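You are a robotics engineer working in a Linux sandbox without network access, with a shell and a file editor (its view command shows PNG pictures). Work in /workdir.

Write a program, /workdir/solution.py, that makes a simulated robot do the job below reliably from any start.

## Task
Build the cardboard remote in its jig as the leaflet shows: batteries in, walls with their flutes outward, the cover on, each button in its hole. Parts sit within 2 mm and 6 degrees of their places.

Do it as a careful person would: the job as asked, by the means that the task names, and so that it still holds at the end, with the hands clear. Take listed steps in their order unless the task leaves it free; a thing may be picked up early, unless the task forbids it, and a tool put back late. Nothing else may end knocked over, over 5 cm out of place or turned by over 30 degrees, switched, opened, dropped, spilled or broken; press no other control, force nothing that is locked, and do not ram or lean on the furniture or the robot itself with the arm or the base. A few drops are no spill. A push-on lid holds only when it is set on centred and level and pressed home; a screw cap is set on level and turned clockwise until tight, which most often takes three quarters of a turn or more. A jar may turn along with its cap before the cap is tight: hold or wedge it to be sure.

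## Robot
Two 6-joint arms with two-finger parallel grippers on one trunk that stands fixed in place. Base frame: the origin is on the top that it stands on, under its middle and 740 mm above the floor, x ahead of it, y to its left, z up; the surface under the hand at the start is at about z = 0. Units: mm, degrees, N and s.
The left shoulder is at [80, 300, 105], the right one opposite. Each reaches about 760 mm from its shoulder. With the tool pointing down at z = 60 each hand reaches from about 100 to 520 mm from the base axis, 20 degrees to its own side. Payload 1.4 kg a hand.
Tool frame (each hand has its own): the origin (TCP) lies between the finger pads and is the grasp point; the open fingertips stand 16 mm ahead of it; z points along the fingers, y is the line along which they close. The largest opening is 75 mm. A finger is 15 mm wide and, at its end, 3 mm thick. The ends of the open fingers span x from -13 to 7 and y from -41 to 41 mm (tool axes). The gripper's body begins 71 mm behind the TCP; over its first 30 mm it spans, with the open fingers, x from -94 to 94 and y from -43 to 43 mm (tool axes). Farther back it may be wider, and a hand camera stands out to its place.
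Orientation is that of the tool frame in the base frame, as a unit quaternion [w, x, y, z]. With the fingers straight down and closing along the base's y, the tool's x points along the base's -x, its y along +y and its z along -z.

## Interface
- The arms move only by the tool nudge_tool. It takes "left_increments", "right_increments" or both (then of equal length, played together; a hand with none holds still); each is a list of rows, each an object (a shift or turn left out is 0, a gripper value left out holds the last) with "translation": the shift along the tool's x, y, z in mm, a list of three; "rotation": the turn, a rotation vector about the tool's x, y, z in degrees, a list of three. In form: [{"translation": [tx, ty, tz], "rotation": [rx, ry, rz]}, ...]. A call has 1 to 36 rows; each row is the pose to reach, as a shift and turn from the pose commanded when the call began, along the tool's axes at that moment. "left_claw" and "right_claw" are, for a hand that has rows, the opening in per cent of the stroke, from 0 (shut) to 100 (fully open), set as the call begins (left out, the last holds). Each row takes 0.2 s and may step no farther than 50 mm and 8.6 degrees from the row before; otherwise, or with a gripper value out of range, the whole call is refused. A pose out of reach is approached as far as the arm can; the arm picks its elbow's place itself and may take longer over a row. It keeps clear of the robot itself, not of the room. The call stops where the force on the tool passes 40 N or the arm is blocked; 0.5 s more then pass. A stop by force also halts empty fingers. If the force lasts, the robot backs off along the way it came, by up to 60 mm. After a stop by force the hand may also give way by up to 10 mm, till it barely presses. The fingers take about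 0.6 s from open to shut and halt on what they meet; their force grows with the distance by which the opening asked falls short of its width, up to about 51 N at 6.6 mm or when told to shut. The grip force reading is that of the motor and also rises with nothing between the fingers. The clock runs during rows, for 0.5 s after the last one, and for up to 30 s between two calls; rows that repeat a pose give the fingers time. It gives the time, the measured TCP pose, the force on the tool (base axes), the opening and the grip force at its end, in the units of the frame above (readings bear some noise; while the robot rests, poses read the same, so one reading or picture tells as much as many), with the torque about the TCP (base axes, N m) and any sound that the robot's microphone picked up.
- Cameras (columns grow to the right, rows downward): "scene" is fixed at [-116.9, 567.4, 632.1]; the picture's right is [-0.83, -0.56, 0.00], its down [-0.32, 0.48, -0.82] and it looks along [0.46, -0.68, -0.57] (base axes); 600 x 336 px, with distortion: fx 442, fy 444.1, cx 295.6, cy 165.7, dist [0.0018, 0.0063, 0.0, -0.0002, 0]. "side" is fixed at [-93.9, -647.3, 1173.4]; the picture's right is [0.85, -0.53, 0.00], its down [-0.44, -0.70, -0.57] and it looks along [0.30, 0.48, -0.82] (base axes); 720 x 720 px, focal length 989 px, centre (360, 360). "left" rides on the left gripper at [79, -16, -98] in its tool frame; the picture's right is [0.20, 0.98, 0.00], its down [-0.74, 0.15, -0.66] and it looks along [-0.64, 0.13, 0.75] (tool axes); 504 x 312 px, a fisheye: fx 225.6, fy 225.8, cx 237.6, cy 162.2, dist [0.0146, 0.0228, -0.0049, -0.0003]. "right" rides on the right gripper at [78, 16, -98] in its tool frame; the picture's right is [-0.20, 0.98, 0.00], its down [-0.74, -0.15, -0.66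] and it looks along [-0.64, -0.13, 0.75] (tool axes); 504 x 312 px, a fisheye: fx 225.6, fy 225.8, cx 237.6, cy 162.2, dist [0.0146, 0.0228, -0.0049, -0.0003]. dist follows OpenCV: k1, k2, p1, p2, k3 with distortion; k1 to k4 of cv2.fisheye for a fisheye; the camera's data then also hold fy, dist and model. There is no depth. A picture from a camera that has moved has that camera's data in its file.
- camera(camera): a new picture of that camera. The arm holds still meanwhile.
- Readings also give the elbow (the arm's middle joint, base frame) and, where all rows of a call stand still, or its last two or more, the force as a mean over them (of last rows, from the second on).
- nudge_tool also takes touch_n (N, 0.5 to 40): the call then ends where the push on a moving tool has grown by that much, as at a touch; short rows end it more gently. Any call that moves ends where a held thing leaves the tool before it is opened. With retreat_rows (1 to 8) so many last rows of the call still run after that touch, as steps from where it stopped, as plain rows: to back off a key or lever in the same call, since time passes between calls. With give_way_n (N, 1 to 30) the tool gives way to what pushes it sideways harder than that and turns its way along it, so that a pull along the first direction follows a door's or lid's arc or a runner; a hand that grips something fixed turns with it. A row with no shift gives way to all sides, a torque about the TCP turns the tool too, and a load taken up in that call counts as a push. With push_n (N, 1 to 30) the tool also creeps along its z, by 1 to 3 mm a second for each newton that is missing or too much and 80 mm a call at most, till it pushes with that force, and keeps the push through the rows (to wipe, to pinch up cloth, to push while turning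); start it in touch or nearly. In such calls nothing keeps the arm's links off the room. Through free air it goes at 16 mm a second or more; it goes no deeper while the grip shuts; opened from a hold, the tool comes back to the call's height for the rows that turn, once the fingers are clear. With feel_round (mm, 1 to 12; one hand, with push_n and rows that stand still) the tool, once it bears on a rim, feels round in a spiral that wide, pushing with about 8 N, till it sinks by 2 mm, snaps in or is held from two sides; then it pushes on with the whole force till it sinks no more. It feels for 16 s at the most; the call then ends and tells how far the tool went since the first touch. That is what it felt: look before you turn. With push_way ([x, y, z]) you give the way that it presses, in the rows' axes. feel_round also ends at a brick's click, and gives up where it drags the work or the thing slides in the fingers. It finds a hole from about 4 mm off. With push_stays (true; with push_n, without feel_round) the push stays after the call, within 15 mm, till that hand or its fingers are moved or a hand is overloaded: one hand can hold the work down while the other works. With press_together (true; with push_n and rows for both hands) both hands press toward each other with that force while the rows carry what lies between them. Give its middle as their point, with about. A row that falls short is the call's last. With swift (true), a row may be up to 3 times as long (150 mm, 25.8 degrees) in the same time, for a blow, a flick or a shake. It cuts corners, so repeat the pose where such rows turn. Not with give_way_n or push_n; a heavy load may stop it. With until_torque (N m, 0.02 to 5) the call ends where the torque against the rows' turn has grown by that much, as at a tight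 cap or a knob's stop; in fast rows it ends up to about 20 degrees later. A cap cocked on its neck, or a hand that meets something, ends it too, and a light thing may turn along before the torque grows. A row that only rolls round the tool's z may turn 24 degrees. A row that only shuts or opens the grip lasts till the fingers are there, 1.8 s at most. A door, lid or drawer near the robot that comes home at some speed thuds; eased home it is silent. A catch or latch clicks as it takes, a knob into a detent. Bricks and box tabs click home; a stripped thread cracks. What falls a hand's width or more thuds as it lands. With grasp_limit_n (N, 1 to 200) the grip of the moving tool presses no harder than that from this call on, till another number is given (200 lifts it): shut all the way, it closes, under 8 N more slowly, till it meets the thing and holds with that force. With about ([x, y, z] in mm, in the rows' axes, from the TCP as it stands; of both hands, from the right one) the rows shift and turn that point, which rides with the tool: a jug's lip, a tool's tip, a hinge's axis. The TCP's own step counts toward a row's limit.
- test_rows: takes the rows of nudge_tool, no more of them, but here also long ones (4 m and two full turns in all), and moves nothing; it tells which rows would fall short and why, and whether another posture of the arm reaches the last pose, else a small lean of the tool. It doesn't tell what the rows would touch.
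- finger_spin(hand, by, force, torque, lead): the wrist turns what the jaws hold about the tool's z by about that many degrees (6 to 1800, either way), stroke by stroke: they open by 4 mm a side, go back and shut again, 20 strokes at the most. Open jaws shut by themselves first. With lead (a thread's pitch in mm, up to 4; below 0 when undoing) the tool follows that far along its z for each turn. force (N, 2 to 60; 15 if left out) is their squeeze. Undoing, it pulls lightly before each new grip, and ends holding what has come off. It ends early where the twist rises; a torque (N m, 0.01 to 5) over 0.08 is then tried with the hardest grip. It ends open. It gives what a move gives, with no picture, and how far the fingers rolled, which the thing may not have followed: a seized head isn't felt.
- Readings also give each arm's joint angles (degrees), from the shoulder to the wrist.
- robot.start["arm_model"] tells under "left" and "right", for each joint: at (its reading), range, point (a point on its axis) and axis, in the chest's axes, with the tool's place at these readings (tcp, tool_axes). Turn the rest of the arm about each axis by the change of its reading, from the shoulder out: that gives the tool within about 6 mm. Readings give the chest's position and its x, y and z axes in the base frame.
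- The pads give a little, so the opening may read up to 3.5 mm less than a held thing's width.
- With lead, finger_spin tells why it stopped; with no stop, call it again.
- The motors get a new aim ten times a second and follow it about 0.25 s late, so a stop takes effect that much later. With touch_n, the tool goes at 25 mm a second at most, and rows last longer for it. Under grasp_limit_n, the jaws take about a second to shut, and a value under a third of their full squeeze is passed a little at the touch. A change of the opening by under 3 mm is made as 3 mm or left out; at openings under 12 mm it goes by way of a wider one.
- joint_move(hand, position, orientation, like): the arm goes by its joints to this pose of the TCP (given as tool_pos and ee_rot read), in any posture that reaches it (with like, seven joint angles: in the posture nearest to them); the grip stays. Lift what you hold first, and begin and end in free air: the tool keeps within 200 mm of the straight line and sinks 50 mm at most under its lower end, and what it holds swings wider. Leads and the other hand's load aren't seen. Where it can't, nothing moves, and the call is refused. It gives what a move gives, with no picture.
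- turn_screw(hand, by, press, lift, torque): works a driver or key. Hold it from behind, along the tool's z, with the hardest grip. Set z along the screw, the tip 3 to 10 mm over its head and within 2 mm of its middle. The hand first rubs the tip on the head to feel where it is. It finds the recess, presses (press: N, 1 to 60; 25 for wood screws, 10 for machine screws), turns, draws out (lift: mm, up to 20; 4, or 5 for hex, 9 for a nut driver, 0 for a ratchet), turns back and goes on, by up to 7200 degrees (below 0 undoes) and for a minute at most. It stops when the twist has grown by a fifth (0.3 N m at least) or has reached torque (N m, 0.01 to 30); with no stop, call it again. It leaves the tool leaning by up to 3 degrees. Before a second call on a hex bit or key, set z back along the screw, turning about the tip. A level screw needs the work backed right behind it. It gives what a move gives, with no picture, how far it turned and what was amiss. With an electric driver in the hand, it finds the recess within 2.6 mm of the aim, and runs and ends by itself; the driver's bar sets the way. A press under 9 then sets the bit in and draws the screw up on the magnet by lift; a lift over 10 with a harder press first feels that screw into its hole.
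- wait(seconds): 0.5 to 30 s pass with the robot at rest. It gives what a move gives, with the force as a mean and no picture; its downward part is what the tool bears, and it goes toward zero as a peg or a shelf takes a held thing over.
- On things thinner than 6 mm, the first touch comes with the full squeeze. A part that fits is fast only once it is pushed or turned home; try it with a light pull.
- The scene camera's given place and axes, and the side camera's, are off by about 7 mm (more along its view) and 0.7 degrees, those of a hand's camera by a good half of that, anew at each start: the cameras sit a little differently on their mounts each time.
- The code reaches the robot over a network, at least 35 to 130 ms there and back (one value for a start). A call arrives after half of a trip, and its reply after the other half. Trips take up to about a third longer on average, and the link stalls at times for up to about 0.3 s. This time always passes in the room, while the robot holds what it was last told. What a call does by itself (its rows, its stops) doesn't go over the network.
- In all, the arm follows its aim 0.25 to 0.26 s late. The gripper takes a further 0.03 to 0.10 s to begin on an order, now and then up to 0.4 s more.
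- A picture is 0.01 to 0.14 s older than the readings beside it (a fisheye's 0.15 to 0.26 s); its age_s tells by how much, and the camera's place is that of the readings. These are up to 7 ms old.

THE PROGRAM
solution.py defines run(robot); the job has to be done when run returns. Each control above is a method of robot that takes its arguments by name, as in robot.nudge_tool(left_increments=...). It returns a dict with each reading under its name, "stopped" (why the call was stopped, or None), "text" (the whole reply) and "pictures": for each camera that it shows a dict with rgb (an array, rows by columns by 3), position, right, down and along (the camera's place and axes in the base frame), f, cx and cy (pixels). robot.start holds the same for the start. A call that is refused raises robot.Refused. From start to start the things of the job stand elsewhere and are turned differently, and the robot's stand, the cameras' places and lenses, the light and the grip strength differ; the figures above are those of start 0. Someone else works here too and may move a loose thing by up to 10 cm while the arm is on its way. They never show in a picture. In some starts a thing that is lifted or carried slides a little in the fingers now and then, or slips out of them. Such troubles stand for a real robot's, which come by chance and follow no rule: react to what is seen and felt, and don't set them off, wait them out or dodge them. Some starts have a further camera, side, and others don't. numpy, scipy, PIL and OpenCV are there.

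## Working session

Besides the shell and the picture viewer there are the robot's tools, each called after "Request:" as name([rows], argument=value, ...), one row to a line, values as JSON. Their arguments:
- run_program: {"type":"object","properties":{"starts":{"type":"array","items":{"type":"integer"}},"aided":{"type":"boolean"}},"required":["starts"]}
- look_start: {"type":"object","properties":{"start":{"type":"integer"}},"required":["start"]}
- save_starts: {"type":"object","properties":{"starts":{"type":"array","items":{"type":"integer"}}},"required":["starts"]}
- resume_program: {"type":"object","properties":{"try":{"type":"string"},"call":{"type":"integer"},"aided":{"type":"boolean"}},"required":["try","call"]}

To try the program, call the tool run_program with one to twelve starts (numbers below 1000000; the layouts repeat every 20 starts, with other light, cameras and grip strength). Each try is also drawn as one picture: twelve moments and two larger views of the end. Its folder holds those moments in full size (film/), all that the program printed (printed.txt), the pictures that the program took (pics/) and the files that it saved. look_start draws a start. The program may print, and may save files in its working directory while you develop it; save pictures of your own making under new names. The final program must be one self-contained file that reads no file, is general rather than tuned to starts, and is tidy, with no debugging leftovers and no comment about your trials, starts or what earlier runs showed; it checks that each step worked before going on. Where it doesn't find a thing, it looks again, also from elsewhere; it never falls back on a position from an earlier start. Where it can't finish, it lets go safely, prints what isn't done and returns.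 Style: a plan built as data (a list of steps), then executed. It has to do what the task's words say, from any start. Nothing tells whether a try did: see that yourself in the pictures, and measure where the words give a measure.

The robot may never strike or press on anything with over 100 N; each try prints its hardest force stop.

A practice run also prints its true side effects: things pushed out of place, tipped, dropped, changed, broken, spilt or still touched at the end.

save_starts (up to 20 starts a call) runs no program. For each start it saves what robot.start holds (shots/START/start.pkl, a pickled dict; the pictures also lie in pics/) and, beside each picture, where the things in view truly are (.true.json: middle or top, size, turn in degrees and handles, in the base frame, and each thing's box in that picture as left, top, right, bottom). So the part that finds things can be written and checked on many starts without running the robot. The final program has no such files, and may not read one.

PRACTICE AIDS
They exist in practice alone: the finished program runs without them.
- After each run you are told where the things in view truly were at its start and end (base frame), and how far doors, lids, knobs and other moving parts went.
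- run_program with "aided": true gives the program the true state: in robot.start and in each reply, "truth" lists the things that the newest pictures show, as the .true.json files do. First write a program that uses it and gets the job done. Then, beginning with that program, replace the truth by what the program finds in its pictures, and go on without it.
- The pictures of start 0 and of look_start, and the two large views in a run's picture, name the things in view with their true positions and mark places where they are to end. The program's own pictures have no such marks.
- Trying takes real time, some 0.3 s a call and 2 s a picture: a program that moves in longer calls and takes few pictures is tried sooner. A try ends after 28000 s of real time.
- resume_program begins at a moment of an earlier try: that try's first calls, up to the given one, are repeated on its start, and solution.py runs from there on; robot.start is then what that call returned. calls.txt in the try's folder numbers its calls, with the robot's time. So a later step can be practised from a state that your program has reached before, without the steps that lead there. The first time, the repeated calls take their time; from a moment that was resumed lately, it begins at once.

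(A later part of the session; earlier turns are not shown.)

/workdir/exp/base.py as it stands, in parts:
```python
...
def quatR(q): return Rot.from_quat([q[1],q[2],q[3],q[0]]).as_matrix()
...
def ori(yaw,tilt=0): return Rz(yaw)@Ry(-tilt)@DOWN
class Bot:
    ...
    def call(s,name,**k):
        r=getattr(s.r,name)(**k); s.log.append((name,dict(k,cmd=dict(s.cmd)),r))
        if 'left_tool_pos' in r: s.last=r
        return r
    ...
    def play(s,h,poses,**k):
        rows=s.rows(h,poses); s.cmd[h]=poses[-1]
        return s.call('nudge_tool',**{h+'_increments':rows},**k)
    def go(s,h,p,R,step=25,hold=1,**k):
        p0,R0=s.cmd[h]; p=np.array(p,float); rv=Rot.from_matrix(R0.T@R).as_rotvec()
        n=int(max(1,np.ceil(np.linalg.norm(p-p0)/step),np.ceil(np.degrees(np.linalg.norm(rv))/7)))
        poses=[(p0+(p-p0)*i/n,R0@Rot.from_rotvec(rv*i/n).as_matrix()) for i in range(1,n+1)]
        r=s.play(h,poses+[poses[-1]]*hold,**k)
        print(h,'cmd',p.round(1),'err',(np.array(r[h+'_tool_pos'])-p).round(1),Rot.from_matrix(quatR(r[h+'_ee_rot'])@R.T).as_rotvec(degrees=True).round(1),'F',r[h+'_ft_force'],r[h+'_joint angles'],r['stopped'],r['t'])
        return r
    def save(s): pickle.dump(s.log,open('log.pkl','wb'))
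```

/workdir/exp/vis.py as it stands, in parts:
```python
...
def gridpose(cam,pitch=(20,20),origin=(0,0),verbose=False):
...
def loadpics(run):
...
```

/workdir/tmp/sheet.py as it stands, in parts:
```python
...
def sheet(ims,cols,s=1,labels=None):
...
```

View /workdir/tmp/a.png

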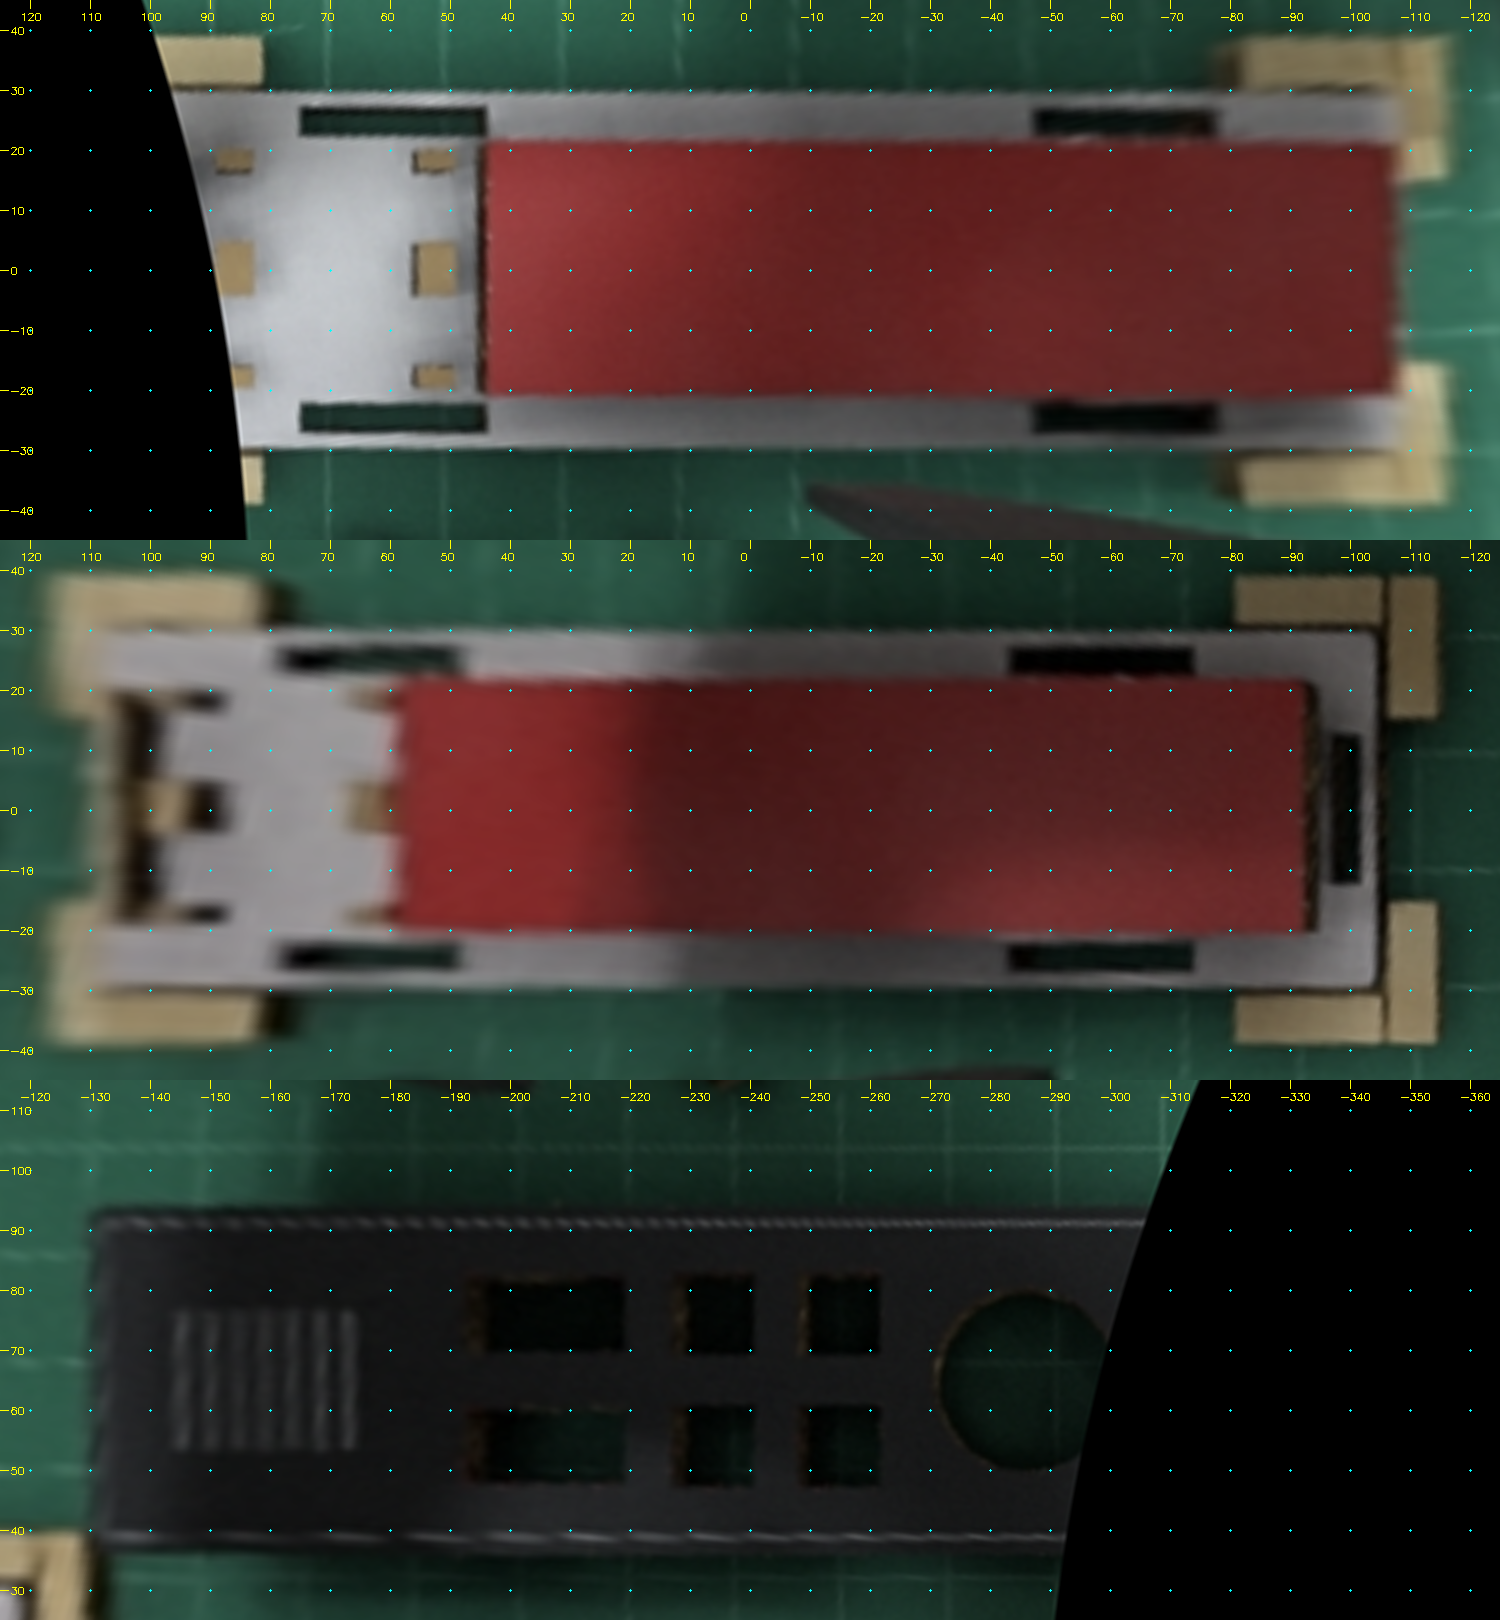

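```bash
cd /workdir; cat >> exp/base.py <<'E'
JI=[0,1,3,4,5,6]
class Kin:
    def __init__(s,m,chest=(0,0,105.)):
        s.q0=np.array(m['at'])[JI]; s.rng=np.array(m['range'])[JI]
        s.P=np.array(m['point'])[JI]+chest; A=np.array(m['axis'])[JI]; s.A=A/np.linalg.norm(A,axis=1)[:,None]
        s.p=np.array(m['tcp'])+chest; s.R=Rot.from_matrix(np.array(m['tool_axes']).T).as_matrix()
    def fk(s,q,jac=False):
        Rs=Rot.from_rotvec(s.A*np.radians(q-s.q0)[:,None]).as_matrix()
        R=np.eye(3); t=np.zeros(3); A=[]; P=[]
        for i in range(6):
            A.append(R@s.A[i]); P.append(R@s.P[i]+t)
            t=t+R@(s.P[i]-Rs[i]@s.P[i]); R=R@Rs[i]
        p=R@s.p+t
        if not jac: return p,R@s.R
        A=np.array(A); return p,R@s.R,np.vstack([np.radians(np.cross(A,p-np.array(P))).T,A.T])
    def ik(s,p,R,q):
        q=np.array(q,float)
        for _ in range(40):
            p1,R1,J=s.fk(q,True); e=np.r_[p-p1,Rot.from_matrix(R@R1.T).as_rotvec(degrees=True)]
            if np.abs(e).max()<1e-4: break
            d=np.linalg.solve(J.T@J+1e-4*np.eye(6),J.T@e); q+=d*min(1,20/np.abs(d).max())
        return q
E
cat > tmp/t4.py <<'E'
import sys; sys.path.insert(0,'exp'); from base import *
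np.set_printoptions(precision=2,suppress=True,linewidth=200)
log=pickle.load(open('runs/003_start2/log.pkl','rb'))
for h in ('left','right'):
    K=Kin(log[0][2]['arm_model'][h])
    for n,k,r in log:
        if n=='nudge_tool':
            q=np.array(r[h+'_joint angles'])[JI]; p,R,J=K.fk(q,True)
            qr=K.ik(np.array(r[h+'_tool_pos']),quatR(r[h+'_ee_rot']),q); qc=K.ik(*k['cmd'][h],q)
            tau=J[:3].T@np.array(r[h+'_ft_force'])*57.3e-3+J[3:].T@np.array(r[h+'_wrist_torque'])
            if h+'_increments' in k: print(h[0],'dq',qr-q,'cmd-q',qc-qr,'tau',tau)
            else: print(h[0],r['t'],r[h+'_tool_pos'],r[h+'_ft_force'])
E
python3 tmp/t4.py
```

```text
l dq [ 0.03 -0.   -0.01  0.03  0.01  0.02] cmd-q [ 0.42 -1.22  1.16 -0.94  0.39  0.43] tau [-0.4  -0.38 -1.34 -0.92  0.19 -0.05]
l dq [ 0.01  0.   -0.07  0.03 -0.09  0.  ] cmd-q [ 0.44 -0.46  0.69 -0.78  0.48  0.44] tau [-0.47 -0.2  -1.05 -0.8   0.27 -0.11]
l dq [ 0.03  0.07 -0.05  0.03  0.02 -0.04] cmd-q [-0.25 -0.99  1.02 -1.08  0.28 -0.59] tau [ 0.18 -0.35 -1.38 -0.85 -0.14  0.09]
l dq [-0.01 -0.08  0.04 -0.05 -0.01 -0.03] cmd-q [ 0.48 -0.73  0.86 -0.73  0.41 -0.41] tau [-0.33 -0.18 -0.9  -0.67  0.28 -0.11]
l dq [ 0.02 -0.04  0.04 -0.08 -0.04  0.01] cmd-q [ 0.45  0.17  0.06 -0.94  0.74  0.45] tau [-0.3   0.38  1.18  0.75  0.1   0.07]
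l dq [ 0.02 -0.03  0.03  0.01  0.03  0.04] cmd-q [-0.09  0.07  0.18 -0.57  0.57  0.49] tau [ 0.19  0.47  1.23  0.69 -0.01 -0.1 ]
l dq [ 0.03  0.08 -0.06 -0.03 -0.08  0.01] cmd-q [ 0.39  0.41 -0.03 -0.16  0.78  0.51] tau [ 0.32  1.18  2.57  1.74 -0.05 -0.14]
l dq [ 0.09  0.14 -0.2   0.13  0.06 -0.01] cmd-q [ 0.46 -1.23  1.28 -1.02  0.74 -0.34] tau [ 0.14 -0.33 -1.35 -1.13 -0.02 -0.09]
l dq [-0.06  0.07 -0.18  0.11 -0.06  0.11] cmd-q [ 0.52  0.61  0.24 -0.34  0.96  0.35] tau [ 0.29  0.04  0.29  0.29 -0.13  0.02]
l dq [ 0.01 -0.02  0.08  0.03 -0.03  0.05] cmd-q [ 0.08 -1.31  1.31 -0.89  0.72  0.43] tau [ 0.37 -1.14 -3.09 -2.75 -0.31  0.26]
l dq [ 0.   -0.02  0.02 -0.05 -0.07  0.05] cmd-q [ 0.92 -0.09 -1.9   1.94  0.77 -2.73] tau [-0.36 -0.05 -0.7  -0.84  0.05  0.08]
l dq [ 0.06  0.07 -0.01  0.04  0.07 -0.09] cmd-q [ 0.14  1.57 -3.65  1.39  0.13 -2.61] tau [ 0.11 -0.53 -1.16 -0.55 -0.1   0.12]
l 30.7 [339.6, 298.3, 113.1] [3.4, -0.5, 0.7]
l 34.1 [339.5, 298.4, 113.0] [2.7, 0.0, 1.3]
l 36.0 [339.5, 298.4, 113.0] [4.0, 0.3, 0.8]
l 37.8 [339.4, 298.4, 113.0] [2.6, 0.1, 0.6]
l 41.2 [339.4, 298.3, 113.1] [3.1, -1.3, -0.1]
l 42.8 [339.3, 298.4, 113.1] [2.9, -0.9, 0.7]
l 46.2 [339.3, 298.4, 113.1] [2.8, 0.0, 0.9]
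l 47.9 [339.2, 298.4, 113.1] [3.8, -0.1, 0.4]
r 1.2 [396.4, -295.0, 124.5] [-0.6, -0.3, 0.2]
r 2.5 [396.4, -295.0, 124.5] [0.4, 0.5, 1.0]
r 4.2 [396.4, -295.0, 124.5] [0.8, 1.1, -0.9]
r 7.6 [396.4, -295.0, 124.5] [0.3, -0.1, 0.1]
r 9.2 [396.4, -295.0, 124.5] [0.6, 0.2, -0.5]
r 12.6 [396.4, -295.0, 124.5] [-0.7, 0.9, 0.0]
r 14.4 [396.4, -295.1, 124.5] [-0.2, 0.4, -0.3]
r 17.8 [396.4, -295.0, 124.5] [0.2, 1.4, 0.3]
r 19.2 [396.4, -295.0, 124.5] [0.0, -0.9, 0.3]
r 22.7 [396.4, -295.0, 124.5] [0.2, 0.4, 0.5]
r 24.3 [396.4, -295.1, 124.5] [0.2, 0.1, 0.0]
r 27.3 [396.4, -295.0, 124.5] [-0.3, 0.2, 0.5]
r dq [ 0.03 -0.05 -0.07  0.03 -0.01  0.03] cmd-q [ 0.4   0.31  0.51 -0.72  0.8  -0.49] tau [-0.62  1.18  2.16  1.68  0.08  0.24]
r dq [ 0.03  0.03  0.01 -0.03 -0.03  0.05] cmd-q [-0.09 -1.54  1.66 -1.43  0.93  0.49] tau [-0.25 -1.21 -2.59 -2.3  -0.02  0.17]
r dq [ 0.   -0.11 -0.    0.03  0.1   0.  ] cmd-q [-0.09  0.12  0.55 -0.89  0.7  -0.09] tau [ 0.55  1.21  2.07  1.72 -0.11 -0.04]
r dq [-0.03  0.05 -0.2   0.12  0.01  0.08] cmd-q [-0.07 -1.61  1.14 -1.3   0.59 -0.18] tau [-0.04 -0.78 -1.79 -1.41 -0.08  0.08]
r dq [-0.03 -0.02  0.02  0.01 -0.03 -0.05] cmd-q [ 0.37 -1.64  1.51 -1.59  0.53 -0.11] tau [-0.04 -0.87 -2.56 -1.97  0.2  -0.34]
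r dq [-0.01 -0.02  0.06 -0.08  0.   -0.06] cmd-q [ 0.44  0.27 -0.03 -0.6   0.6   0.6 ] tau [-0.8   1.5   3.11  2.26  0.05  0.35]
r dq [-0.04 -0.01  0.03 -0.05  0.06  0.07] cmd-q [-0.05 -1.22  1.27 -1.41  0.64  0.64] tau [ 0.04 -0.55 -1.7  -1.19 -0.05  0.04]
r dq [ 0.01  0.05 -0.03  0.01 -0.05  0.02] cmd-q [ 0.02 -1.33  1.54 -1.78  1.18 -0.08] tau [ 0.56 -0.42 -1.82 -1.37 -0.28  0.18]
```

```bash
cd /workdir; cat exp/base.py > solution.py; cat >> solution.py <<'E'
def run(robot):
    b=Bot(robot); h='left'; K=Kin(robot.start['arm_model'][h]); rng=np.random.default_rng(0)
    try:
        b.go(h,[380,90,60],ori(-90))
        q0=K.ik(*b.cmd[h],K.q0+[0,0,0,0,0,-50])
        seq=list(np.arange(0,1.51,.15))+list(np.arange(1.35,-1.51,-.15))+list(np.arange(-1.35,.61,.15))
        for i,a in enumerate(seq):
            b.play(h,[K.fk(q0+a*np.array([1,1,-1,1,1,1]))])
            if i%3==0: b.call('camera',camera=h)
        for kind in range(4):
            for rep in range(5):
                q1=q0+rng.normal(size=6)*[2,1,1,2,2,2]; b.play(h,[K.fk(q1)]*2)
                if kind==0: am=[0,0]
                if kind==1: am=[(-1)**i*1.0*(1-i/12) for i in range(13)]
                if kind==2: am=[(-1)**(i//2)*0.9*(1-(i//2)/12) for i in range(26)]
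                if kind==3: am=[(-1)**i*1.2*(1-i/34) for i in range(35)]
                b.play(h,[K.fk(q0+a*np.array([1,1,-1,1,1,1])) for a in am]); b.call('camera',camera=h)
        for i in range(4): b.call('wait',seconds=5)
    finally:
        b.save()
E
```

```text
(no output)
```

Request:
run_program(starts=[22])

```text
start 22: the program ran to its end; ended at 168 s after 125 calls; force stops 0; side effects: none; picture: runs/004_start22/film.png
truly, at the start (base frame, mm): long wall middle [449.0, 280.0, 21.0], turned 90.0 degrees; long wall middle [384.0, 280.0, 21.0], turned -90.0 degrees; short wall middle [304.0, 295.0, 21.0], turned 0.0 degrees; short wall middle [304.0, 355.0, 21.0], turned 180.0 degrees; battery middle [324.0, 215.0, 16.0], turned -138.0 degrees; battery middle [276.0, 215.0, 16.0], turned -138.0 degrees; keypad cover middle [454.0, -190.0, 20.0], turned -90.0 degrees; round button middle [335.0, 108.0, 18.0], turned -85.0 degrees; round button middle [350.0, -206.0, 18.0], turned 68.0 degrees; arrow button middle [384.0, -155.0, 18.0], turned -140.0 degrees; square button middle [518.0, -185.0, 18.0], turned 122.0 degrees; square button middle [325.0, 146.0, 18.0], turned -82.0 degrees; square button middle [393.0, -235.0, 18.0], turned 32.0 degrees; square button middle [321.0, -45.0, 18.0], turned 61.0 degrees; bar button middle [359.0, -298.0, 18.0], turned 10.0 degrees; bar button middle [330.0, 53.0, 18.0], turned 52.0 degrees
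truly, at the end (base frame, mm): long wall middle [449.0, 280.0, 21.0], turned 90.0 degrees; long wall middle [384.0, 280.0, 21.0], turned -90.0 degrees; short wall middle [304.0, 295.0, 21.0], turned 0.0 degrees; short wall middle [304.0, 355.0, 21.0], turned 180.0 degrees; battery middle [324.0, 215.0, 16.0], turned -138.0 degrees; battery middle [276.0, 215.0, 16.0], turned -138.0 degrees; keypad cover middle [454.0, -190.0, 20.0], turned -90.0 degrees; round button middle [335.0, 108.0, 18.0], turned -85.0 degrees; round button middle [350.0, -206.0, 18.0], turned 68.0 degrees; arrow button middle [384.0, -155.0, 18.0], turned -140.0 degrees; square button middle [518.0, -185.0, 18.0], turned 122.0 degrees; square button middle [325.0, 146.0, 18.0], turned -82.0 degrees; square button middle [393.0, -235.0, 18.0], turned 32.0 degrees; square button middle [321.0, -45.0, 18.0], turned 61.0 degrees; bar button middle [359.0, -298.0, 18.0], turned 10.0 degrees; bar button middle [330.0, 53.0, 18.0], turned 52.0 degrees
left cmd [380.  90.  60.] err [-2.1  1.6  3.5] [-0.3  0.6  0.6] F [-4.2, 3.4, -1.2] [38.1, 31.2, 0.0, 78.7, 70.5, 89.3, -51.2] None 3.4
```

```bash
cd /workdir; cat > tmp/t5.py <<'E'
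import sys; sys.path.insert(0,'exp'); from base import *; from vis import *
np.set_printoptions(precision=2,suppress=True,linewidth=200,sign=' ',floatmode='fixed')
log=pickle.load(open('runs/004_start22/log.pkl','rb'))
h='left'
K=Kin(log[0][2]['arm_model'][h]); q0=None; ref=None
for i,(n,k,r) in enumerate(log[1:]):
    if n in('nudge_tool','wait'):
        q=np.array(r[h+'_joint angles'])[JI]; last=r
        qr=K.ik(np.array(r[h+'_tool_pos']),quatR(r[h+'_ee_rot']),q); qc=K.ik(*k['cmd'][h],q)
        if q0 is None: q0=qc
        s=f"{r['t']} {len(k.get(h+'_increments',[]))} {(qc-q0)[0]:.2f} {qr-q0} {np.array(r[h+'_tool_pos'])-[380,90,60]}"
        if n=='wait' or (i<40 and log[i+2][0]!='camera'): print(s)
    if n=='camera':
        c=gridpose(Cam(r['pictures'][h]),origin=(399,60))
        D=c.R@c.R0.T; tp=np.array(last[h+'_tool_pos']); e=c.p+D@(tp-c.p0)-tp
        print(s,e,Rot.from_matrix(D).as_rotvec(degrees=True),round(c.fit['rms'],2))
E
python3 tmp/t5.py
```

```text
3.4 14 0.00 [-0.31 -0.33 -0.34  0.98 -0.66  0.34] [-2.10  1.60  3.50]
4.1 1 0.00 [-0.29 -0.32 -0.36  0.99 -0.66  0.35] [-2.10  1.50  3.50] [ 7.57  7.32 -3.48] [ 1.60 -0.43 -1.46] 0.21
4.9 1 0.15 [-0.24 -0.31 -0.39  1.01 -0.66  0.40] [-2.30  1.20  3.60]
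5.7 1 0.30 [-0.24 -0.20 -0.56  1.17 -0.64  0.41] [-2.30  1.20  3.60]
6.4 1 0.45 [-0.03 -0.06 -0.62  1.08 -0.42  0.45] [-2.20  0.20  3.10] [ 8.07  7.16 -3.33] [ 1.52 -0.49 -1.49] 0.21
7.2 1 0.60 [ 0.08 -0.16 -0.47  0.90 -0.43  0.48] [-2.60 -0.50  3.00]
8.0 1 0.75 [ 0.17 -0.15 -0.48  0.91 -0.43  0.49] [-2.90 -1.00  3.00]
8.7 1 0.90 [ 0.45  0.53 -1.07  1.35 -0.03  0.61] [-3.00 -1.90  1.50] [ 8.28  7.27 -3.36] [ 1.54 -0.52 -1.54] 0.21
9.5 1 1.05 [ 0.60  0.55 -0.97  1.22  0.08  0.76] [-3.40 -2.50  1.00]
10.3 1 1.20 [ 0.64  0.59 -1.30  1.40 -0.04  0.72] [-3.20 -3.50  2.00]
11.0 1 1.35 [ 1.00  0.74 -1.27  1.52  0.44  0.84] [-4.30 -3.90  1.30] [ 8.28  6.81 -3.58] [ 1.51 -0.52 -1.56] 0.2
11.8 1 1.50 [ 1.04  0.77 -1.31  1.54  0.44  0.88] [-4.40 -4.20  1.30]
12.6 1 1.35 [ 1.01  0.86 -1.39  1.52  0.44  0.85] [-4.00 -4.30  1.00]
13.3 1 1.20 [ 1.02  0.88 -1.42  1.53  0.44  0.87] [-4.00 -4.40  1.00] [ 8.21  6.66 -3.57] [ 1.53 -0.51 -1.57] 0.21
14.2 1 1.05 [ 0.94  0.93 -1.50  1.56  0.44  0.95] [-3.60 -4.10  1.00]
14.9 1 0.90 [ 0.86  0.95 -1.53  1.57  0.44  1.03] [-3.30 -3.70  1.00]
15.7 1 0.75 [ 0.82  0.91 -1.54  1.62  0.44  0.99] [-3.20 -3.40  1.30] [ 7.18  5.95 -3.49] [ 1.63 -0.49 -1.74] 0.21
16.4 1 0.60 [ 0.70  0.86 -1.50  1.30  0.30  0.86] [-2.00 -3.80  1.20]
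17.2 1 0.45 [ 0.68  0.86 -1.50  1.30  0.30  0.84] [-1.90 -3.70  1.20]
17.9 1 0.30 [ 0.25  0.81 -1.35  1.23 -0.04  0.57] [-1.00 -1.80  0.70] [ 6.88  5.77 -3.56] [ 1.67 -0.53 -1.81] 0.21
18.7 1 0.15 [ 0.24  0.83 -1.38  1.24 -0.04  0.56] [-0.90 -1.80  0.70]
19.5 1 0.00 [ 0.19  0.91 -1.48  1.39 -0.03  0.51] [-0.80 -1.40  0.70]
20.2 1 -0.15 [-0.24  0.88 -1.52  1.16 -0.52  0.24] [ 1.00 -0.80  0.60] [ 6.64  5.61 -3.72] [ 1.71 -0.51 -1.82] 0.2
21.1 1 -0.30 [-0.25  0.86 -1.49  1.15 -0.52  0.23] [ 1.00 -0.70  0.60]
21.8 1 -0.45 [-0.37  0.54 -0.61  0.48 -0.53 -0.21] [ 0.90  0.60 -1.10]
22.6 1 -0.60 [-0.48  0.47 -0.39  0.23 -0.66 -0.16] [ 1.10  0.90 -1.70] [ 6.77  5.62 -3.88] [ 1.76 -0.46 -1.81] 0.2
23.4 1 -0.75 [-0.60  0.49 -0.42  0.24 -0.65 -0.19] [ 1.60  1.50 -1.70]
24.1 1 -0.90 [-0.78  0.02  0.06 -0.19 -0.94 -0.29] [ 1.80  1.90 -1.00]
24.9 1 -1.05 [-0.90  0.05  0.04 -0.20 -0.94 -0.41] [ 2.40  2.50 -1.10] [ 6.37  5.46 -3.99] [ 1.76 -0.48 -1.77] 0.2
25.7 1 -1.20 [-0.98  0.07  0.00 -0.19 -0.94 -0.33] [ 2.70  2.90 -1.10]
27.2 1 -1.50 [-1.53 -0.49  0.63 -0.70 -1.81 -1.03] [ 3.40  4.20 -0.70] [ 6.69  5.37 -3.81] [ 1.78 -0.57 -1.80] 0.19
29.6 1 -1.05 [-1.42 -0.49  0.66 -0.62 -1.80 -1.09] [ 2.70  3.90 -0.80] [ 7.34  6.40 -3.84] [ 1.72 -0.50 -1.67] 0.2
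31.9 1 -0.60 [-1.06 -0.51  0.54 -0.28 -1.54 -1.06] [ 1.20  3.00  0.10] [ 7.95  7.49 -3.98] [ 1.59 -0.43 -1.50] 0.19
34.2 1 -0.15 [-0.65 -0.54  0.22  0.03 -1.31 -0.81] [ 0.10  1.10  1.80] [ 7.90  6.82 -3.43] [ 1.56 -0.50 -1.52] 0.2
36.5 1 0.30 [-0.09 -0.06 -0.55  0.58 -0.70 -0.09] [-0.70 -1.20  2.40] [ 8.16  7.07 -3.20] [ 1.54 -0.51 -1.51] 0.2
39.9 2 -0.00 [-0.18 -0.06 -0.54  0.73 -1.14  0.15] [-1.90 -1.30  2.20] [ 6.72  5.79 -3.67] [ 1.60 -0.51 -1.76] 0.2
41.9 2 -0.00 [ 0.03  0.58 -0.87 -0.05 -1.08  0.19] [ 0.80 -5.00 -0.90] [ 6.82  5.21 -4.01] [ 1.58 -0.49 -1.79] 0.2
43.8 2 0.00 [-0.35  0.68 -1.21  0.29 -0.84 -0.02] [ 2.90 -2.40  0.10] [ 8.05  7.07 -3.72] [ 1.59 -0.47 -1.53] 0.2
45.8 2 0.00 [-0.08  0.58 -1.04  1.14 -0.85  0.24] [-1.70 -1.30  0.50] [ 6.36  5.70 -3.81] [ 1.66 -0.40 -1.83] 0.2
47.8 2 0.00 [ 0.08  0.65 -1.07  0.62 -0.78  0.24] [-0.40 -3.40 -0.10] [ 6.23  4.12 -4.00] [ 1.63 -0.55 -1.88] 0.22
52.0 13 -0.00 [-0.28  0.64 -0.79  0.68 -0.63  0.05] [ 0.10 -0.10 -1.00] [ 7.39  6.48 -3.87] [ 1.68 -0.50 -1.70] 0.19
56.1 13 -0.00 [-0.23  0.46 -0.33  0.40 -0.52 -0.07] [-0.40  0.40 -1.70] [ 7.26  6.23 -3.73] [ 1.66 -0.50 -1.71] 0.2
60.2 13 -0.00 [-0.28  0.51 -0.60  0.61 -0.52 -0.12] [ 0.10  0.50 -0.90] [ 7.42  6.22 -3.68] [ 1.65 -0.50 -1.73] 0.2
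64.4 13 0.00 [-0.19  0.67 -0.72  0.59 -0.63 -0.03] [-0.10 -0.60 -1.50] [ 7.08  6.25 -3.75] [ 1.63 -0.45 -1.71] 0.19
68.7 13 -0.00 [-0.23  0.56 -0.59  0.57 -0.63 -0.15] [-0.20 -0.10 -1.30] [ 7.20  6.27 -3.75] [ 1.62 -0.44 -1.70] 0.2
75.5 26 -0.00 [-0.20  0.13 -0.53  0.58 -0.56 -0.12] [-0.20 -0.10  1.20] [ 7.76  6.73 -3.43] [ 1.63 -0.50 -1.63] 0.2
82.2 26 -0.00 [-0.13  0.40 -0.61  0.38 -0.44  0.03] [ 0.40 -0.90 -0.20] [ 7.67  6.45 -3.56] [ 1.64 -0.49 -1.65] 0.2
89.0 26 -0.00 [-0.25  0.28 -0.48  0.62 -0.64 -0.09] [-0.60  0.30  0.00] [ 7.31  6.18 -3.72] [ 1.63 -0.50 -1.71] 0.21
95.8 26 -0.00 [-0.26  0.57 -0.74  0.82 -0.62  0.06] [-0.50  0.30 -0.70] [ 7.58  6.15 -3.83] [ 1.56 -0.51 -1.69] 0.2
102.5 26 -0.00 [-0.19  0.39 -0.93  0.95 -0.53 -0.11] [-0.10 -0.20  1.30] [ 7.43  6.03 -3.62] [ 1.57 -0.52 -1.74] 0.2
111.1 35 -0.00 [-0.24  0.50 -0.80  0.84 -0.63 -0.08] [-0.30  0.00  0.00] [ 7.45  6.41 -3.81] [ 1.64 -0.52 -1.67] 0.2
119.6 35 -0.00 [-0.15  0.37 -0.67  0.58 -0.43  0.01] [ 0.10 -0.40  0.30] [ 7.34  6.21 -3.60] [ 1.62 -0.52 -1.70] 0.19
128.2 35 0.00 [-0.12  0.37 -0.74  0.65 -0.43  0.04] [ 0.00 -0.60  0.60] [ 7.50  6.54 -3.60] [ 1.61 -0.53 -1.65] 0.2
136.7 35 -0.00 [-0.13  0.25 -0.66  0.70 -0.54 -0.05] [-0.50 -0.50  1.00] [ 7.50  6.34 -3.61] [ 1.64 -0.47 -1.67] 0.2
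145.3 35 -0.00 [-0.11  0.29 -0.65  0.65 -0.54 -0.03] [-0.50 -0.70  0.70] [ 7.78  6.65 -3.57] [ 1.64 -0.49 -1.63] 0.2
150.9 0 -0.00 [-0.11  0.29 -0.65  0.65 -0.54 -0.03] [-0.50 -0.70  0.70]
156.4 0 -0.00 [-0.09  0.31 -0.67  0.66 -0.54 -0.02] [-0.50 -0.80  0.70]
161.9 0 -0.00 [-0.09  0.31 -0.67  0.66 -0.54 -0.02] [-0.50 -0.80  0.70]
167.5 0 -0.00 [-0.09  0.31 -0.67  0.66 -0.54 -0.02] [-0.50 -0.80  0.70]
```

```bash
cd /workdir; cat > tmp/t6.py <<'E'
import sys; sys.path.insert(0,'exp'); sys.path.insert(0,'tmp'); from base import *; from vis import *; from sheet import sheet
np.set_printoptions(precision=2,suppress=True,linewidth=200,sign=' ',floatmode='fixed')
ims=[]
for h in('left','right'):
  acc=[];M=[]
  for i in range(20):
    s=pickle.load(open(f'shots/{i}/start.pkl','rb')); c=Cam(s['pictures'][h]); R=quatR(s[h+'_ee_rot'])
    M.append(np.r_[R.T@(c.p-s[h+'_tool_pos']),Rot.from_matrix(R.T@c.R).as_rotvec(degrees=True)])
    if i<5: print(h,i,M[-1],c.f,c.c,c.k*100)
    acc.append(c.rgb[...,::-1])
  print(np.mean(M,0).round(3).tolist(),np.std(M,0))
  ims+=[np.mean(acc,0).astype(np.uint8)]+acc[3:8]
cv2.imwrite('tmp/a.png',sheet(ims,3,1))
E
python3 tmp/t6.py
```

```text
left 0 [ 78.38 -15.69 -97.93 -34.24 -28.03  74.64] [ 225.60  225.80] [ 237.60  162.20] [ 1.46  2.28 -0.49 -0.03]
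left 1 [ 79.02 -16.02 -97.46 -34.43 -27.91  74.73] [ 225.60  225.80] [ 237.60  162.20] [ 1.46  2.28 -0.49 -0.03]
left 2 [ 79.05 -15.87 -97.88 -34.35 -28.01  74.74] [ 225.60  225.80] [ 237.60  162.20] [ 1.46  2.28 -0.49 -0.03]
left 3 [ 78.18 -15.99 -97.64 -34.44 -27.82  74.72] [ 225.60  225.80] [ 237.60  162.20] [ 1.46  2.28 -0.49 -0.03]
left 4 [ 79.49 -16.79 -97.23 -34.36 -27.94  74.58] [ 225.60  225.80] [ 237.60  162.20] [ 1.46  2.28 -0.49 -0.03]
[78.666, -16.211, -97.788, -34.333, -27.958, 74.699] [ 0.44  0.35  0.23  0.08  0.06  0.08]
right 0 [ 79.65  16.95 -98.11 -29.38 -36.23  96.83] [ 225.60  225.80] [ 237.60  162.20] [ 1.46  2.28 -0.49 -0.03]
right 1 [ 79.51  14.93 -97.90 -29.46 -36.30  96.85] [ 225.60  225.80] [ 237.60  162.20] [ 1.46  2.28 -0.49 -0.03]
right 2 [ 79.38  15.29 -98.00 -29.51 -36.20  96.78] [ 225.60  225.80] [ 237.60  162.20] [ 1.46  2.28 -0.49 -0.03]
right 3 [ 79.72  17.43 -98.09 -29.53 -36.14  96.76] [ 225.60  225.80] [ 237.60  162.20] [ 1.46  2.28 -0.49 -0.03]
right 4 [ 77.41  15.14 -98.06 -29.44 -36.24  96.70] [ 225.60  225.80] [ 237.60  162.20] [ 1.46  2.28 -0.49 -0.03]
[78.684, 16.181, -97.921, -29.505, -36.252, 96.796] [ 0.98  0.90  0.20  0.08  0.08  0.05]
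```

View /workdir/tmp/a.png

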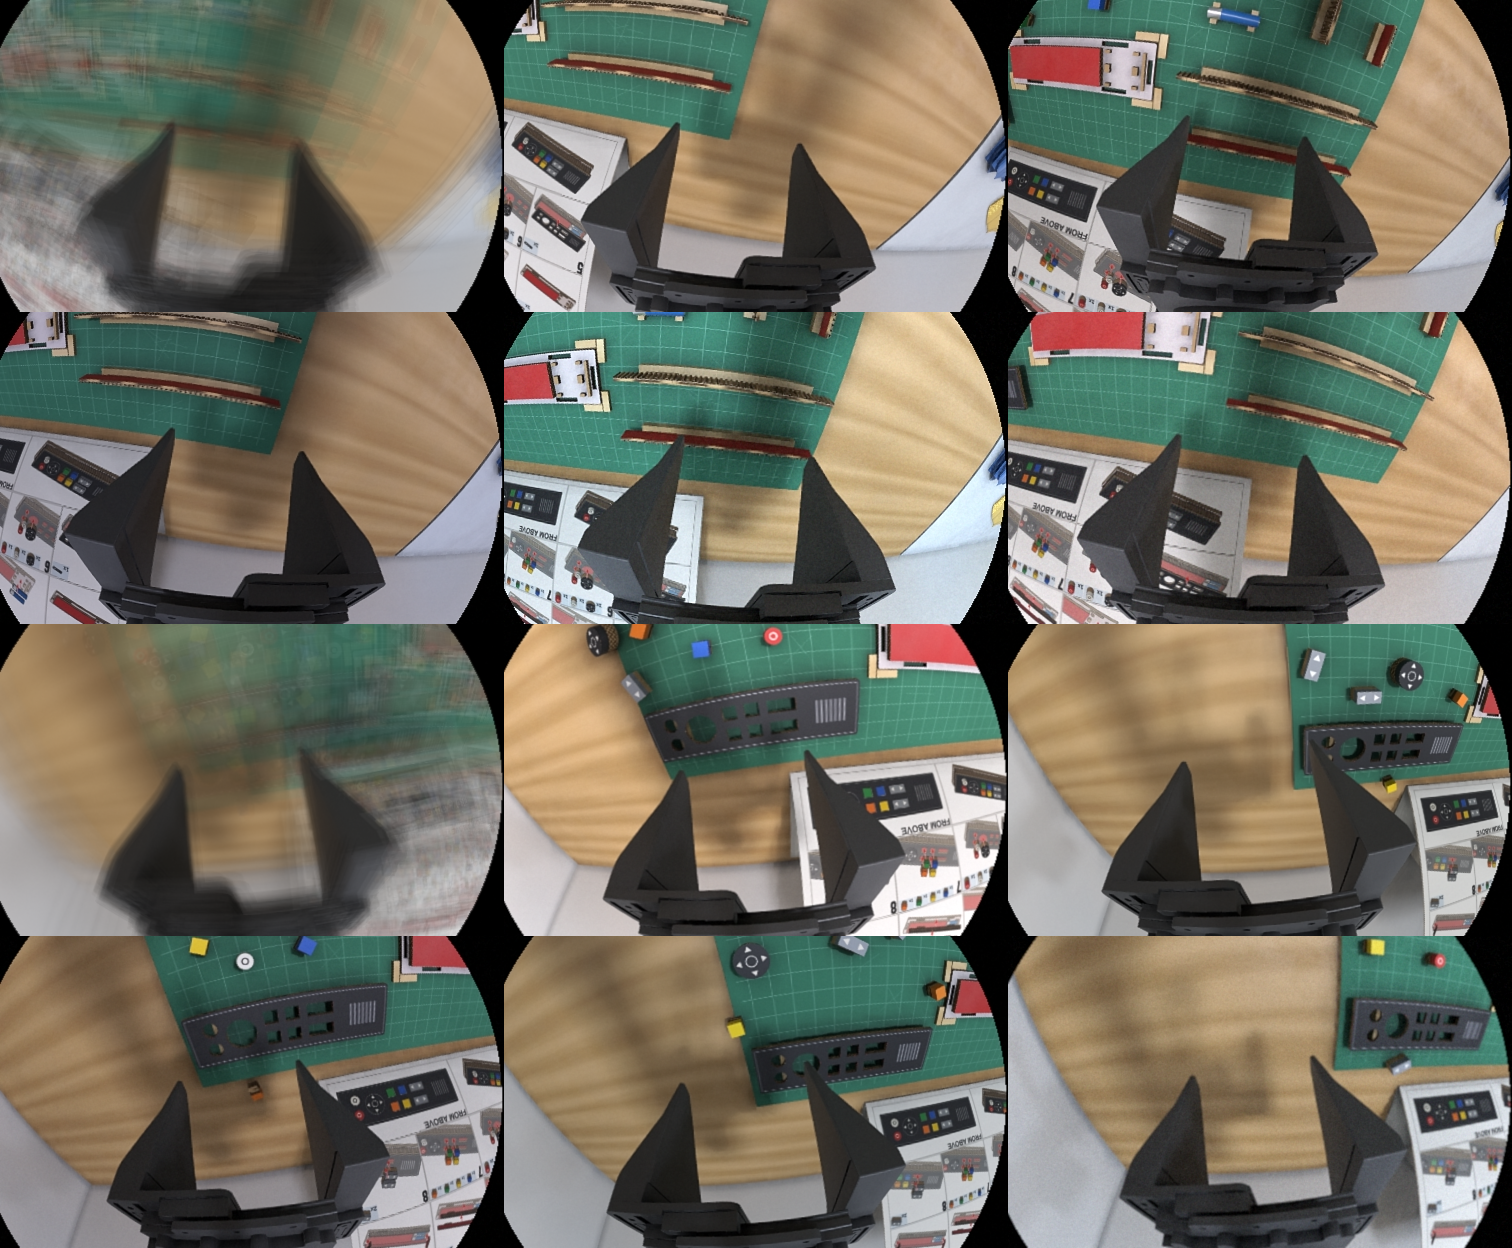

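```bash
cd /workdir; cat > tmp/t7.py <<'E'
import sys; sys.path.insert(0,'exp'); from base import *; from vis import *
from scipy.optimize import least_squares
np.set_printoptions(precision=2,suppress=True,linewidth=200,sign=' ',floatmode='fixed')
log=pickle.load(open('runs/003_start2/log.pkl','rb'))
cams=[gridpose(c,origin=(399,60)) for c in loadpics('runs/003_start2')[2:]]
for h in('left','right'):
    K=Kin(log[0][2]['arm_model'][h]); C=[c for c in cams if c.hand==h and c.fit['rms']<.235 and np.abs(c.p-c.p0).max()<10]
    D=[]
    for c in C:
        p,R=np.array(c.read[h+'_tool_pos']),quatR(c.read[h+'_ee_rot'])
        D.append((K.ik(p,R,np.array(c.read[h+'_joint angles'])[JI]),R.T@(c.p0-p),R.T@c.R0,c))
    mp=np.mean([d[1] for d in D],0); mR=Rot.from_matrix([d[2] for d in D]).mean(); print(mp,mR.as_rotvec(degrees=True)); mR=mR.as_matrix()
    def dl(x):
        out=[]
        for q,_,_,c in D:
            R=c.R@(Rot.from_rotvec(x[3:],degrees=True).as_matrix()@mR).T
            out.append(K.ik(c.p-R@(mp+x[:3]),R,q)-q)
        return np.array(out)
    x=least_squares(lambda x:np.r_[(dl(x)-dl(x).mean(0)).ravel()/.1,x/[2.5,2.5,2.5,.25,.25,.25]],np.zeros(6),diff_step=1e-2,x_scale=1,jac='3-point').x
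    print(h,x); print(np.hstack([[d[0] for d in D],dl(x)]))
E
python3 tmp/t7.py
cat exp/base.py > solution.py; cat >> solution.py <<'E'
def run(robot):
    b=Bot(robot)
    try:
        for h,s in(('left',1),('right',-1)):
            b.go(h,[250,s*520,90],ori(s*45))
        for claw in (100,60,25,0):
            z=[dict(translation=[0,0,0])]*5
            r=b.call('nudge_tool',left_increments=z,right_increments=z,left_claw=claw,right_claw=claw); print(r['left_gripper_width'],r['right_gripper_width'],r['left_grip_force'])
            for h in('left','right'): b.call('camera',camera=h)
    finally:
        b.save()
E
```

```text
[ 78.84 -16.37 -97.82] [-34.34 -27.96  74.72]
left [ 2.23 -1.53  3.01 -0.15  0.18  0.03]
[[  2.71  21.70  91.13  67.73  89.51   2.70  -0.44   0.44  -0.49   0.42   1.15  -2.11]
 [ -3.77   5.17 111.85  64.03  89.72  -3.44  -0.24   0.31  -0.25   0.14   0.94  -2.16]
 [  7.59  -4.28 121.14  63.75  89.59 -81.53  -0.52   0.54  -0.30   0.19   0.88  -2.02]
 [ 27.82   1.96 117.34  61.42  89.26 -62.19  -0.58   0.31  -0.10   0.29   1.26  -2.14]
 [ 16.22   9.17 109.33  61.81  89.43  15.64  -0.34   0.15  -0.03   0.14   1.35  -2.37]
 [ 33.39  31.44  80.90  68.63  89.26 -55.81  -0.43   0.36  -0.07   0.32   1.35  -1.90]
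 [ 40.84  40.27  63.62  75.61  89.04 -48.99  -0.24   0.32  -0.01   0.32   1.56  -2.01]]
[ 79.44  16.02 -97.98] [-29.50 -36.21  96.83]
right [-0.24 -4.38  2.09  0.59  0.07  0.09]
[[ 42.83  44.65  55.23  80.03  89.19 -46.27   0.58  -0.53   0.86  -1.48  -0.62   0.53]
 [ 21.30  48.79  48.20  83.23  89.30  21.30   0.72  -1.02   1.54  -1.79  -0.75   0.43]
 [  7.87  41.65  63.00  77.12  89.41   7.98   0.65  -1.14   1.62  -1.66  -0.91   0.29]
 [ 11.67  31.68  78.62  71.41  89.47 -77.85   0.46  -1.19   1.57  -1.56  -0.80   0.60]
 [ 23.39  36.68  69.26  74.42  89.40 -66.76   0.41  -1.30   1.77  -1.71  -0.79   0.35]
 [ 16.86  26.29  87.43  67.65  89.36  16.17   1.02  -1.11   1.17  -1.52  -0.60   0.59]
 [ 16.81  19.95  96.97  40.61  95.85  15.42   1.00  -1.20   1.24  -1.20  -0.39   0.49]]
```

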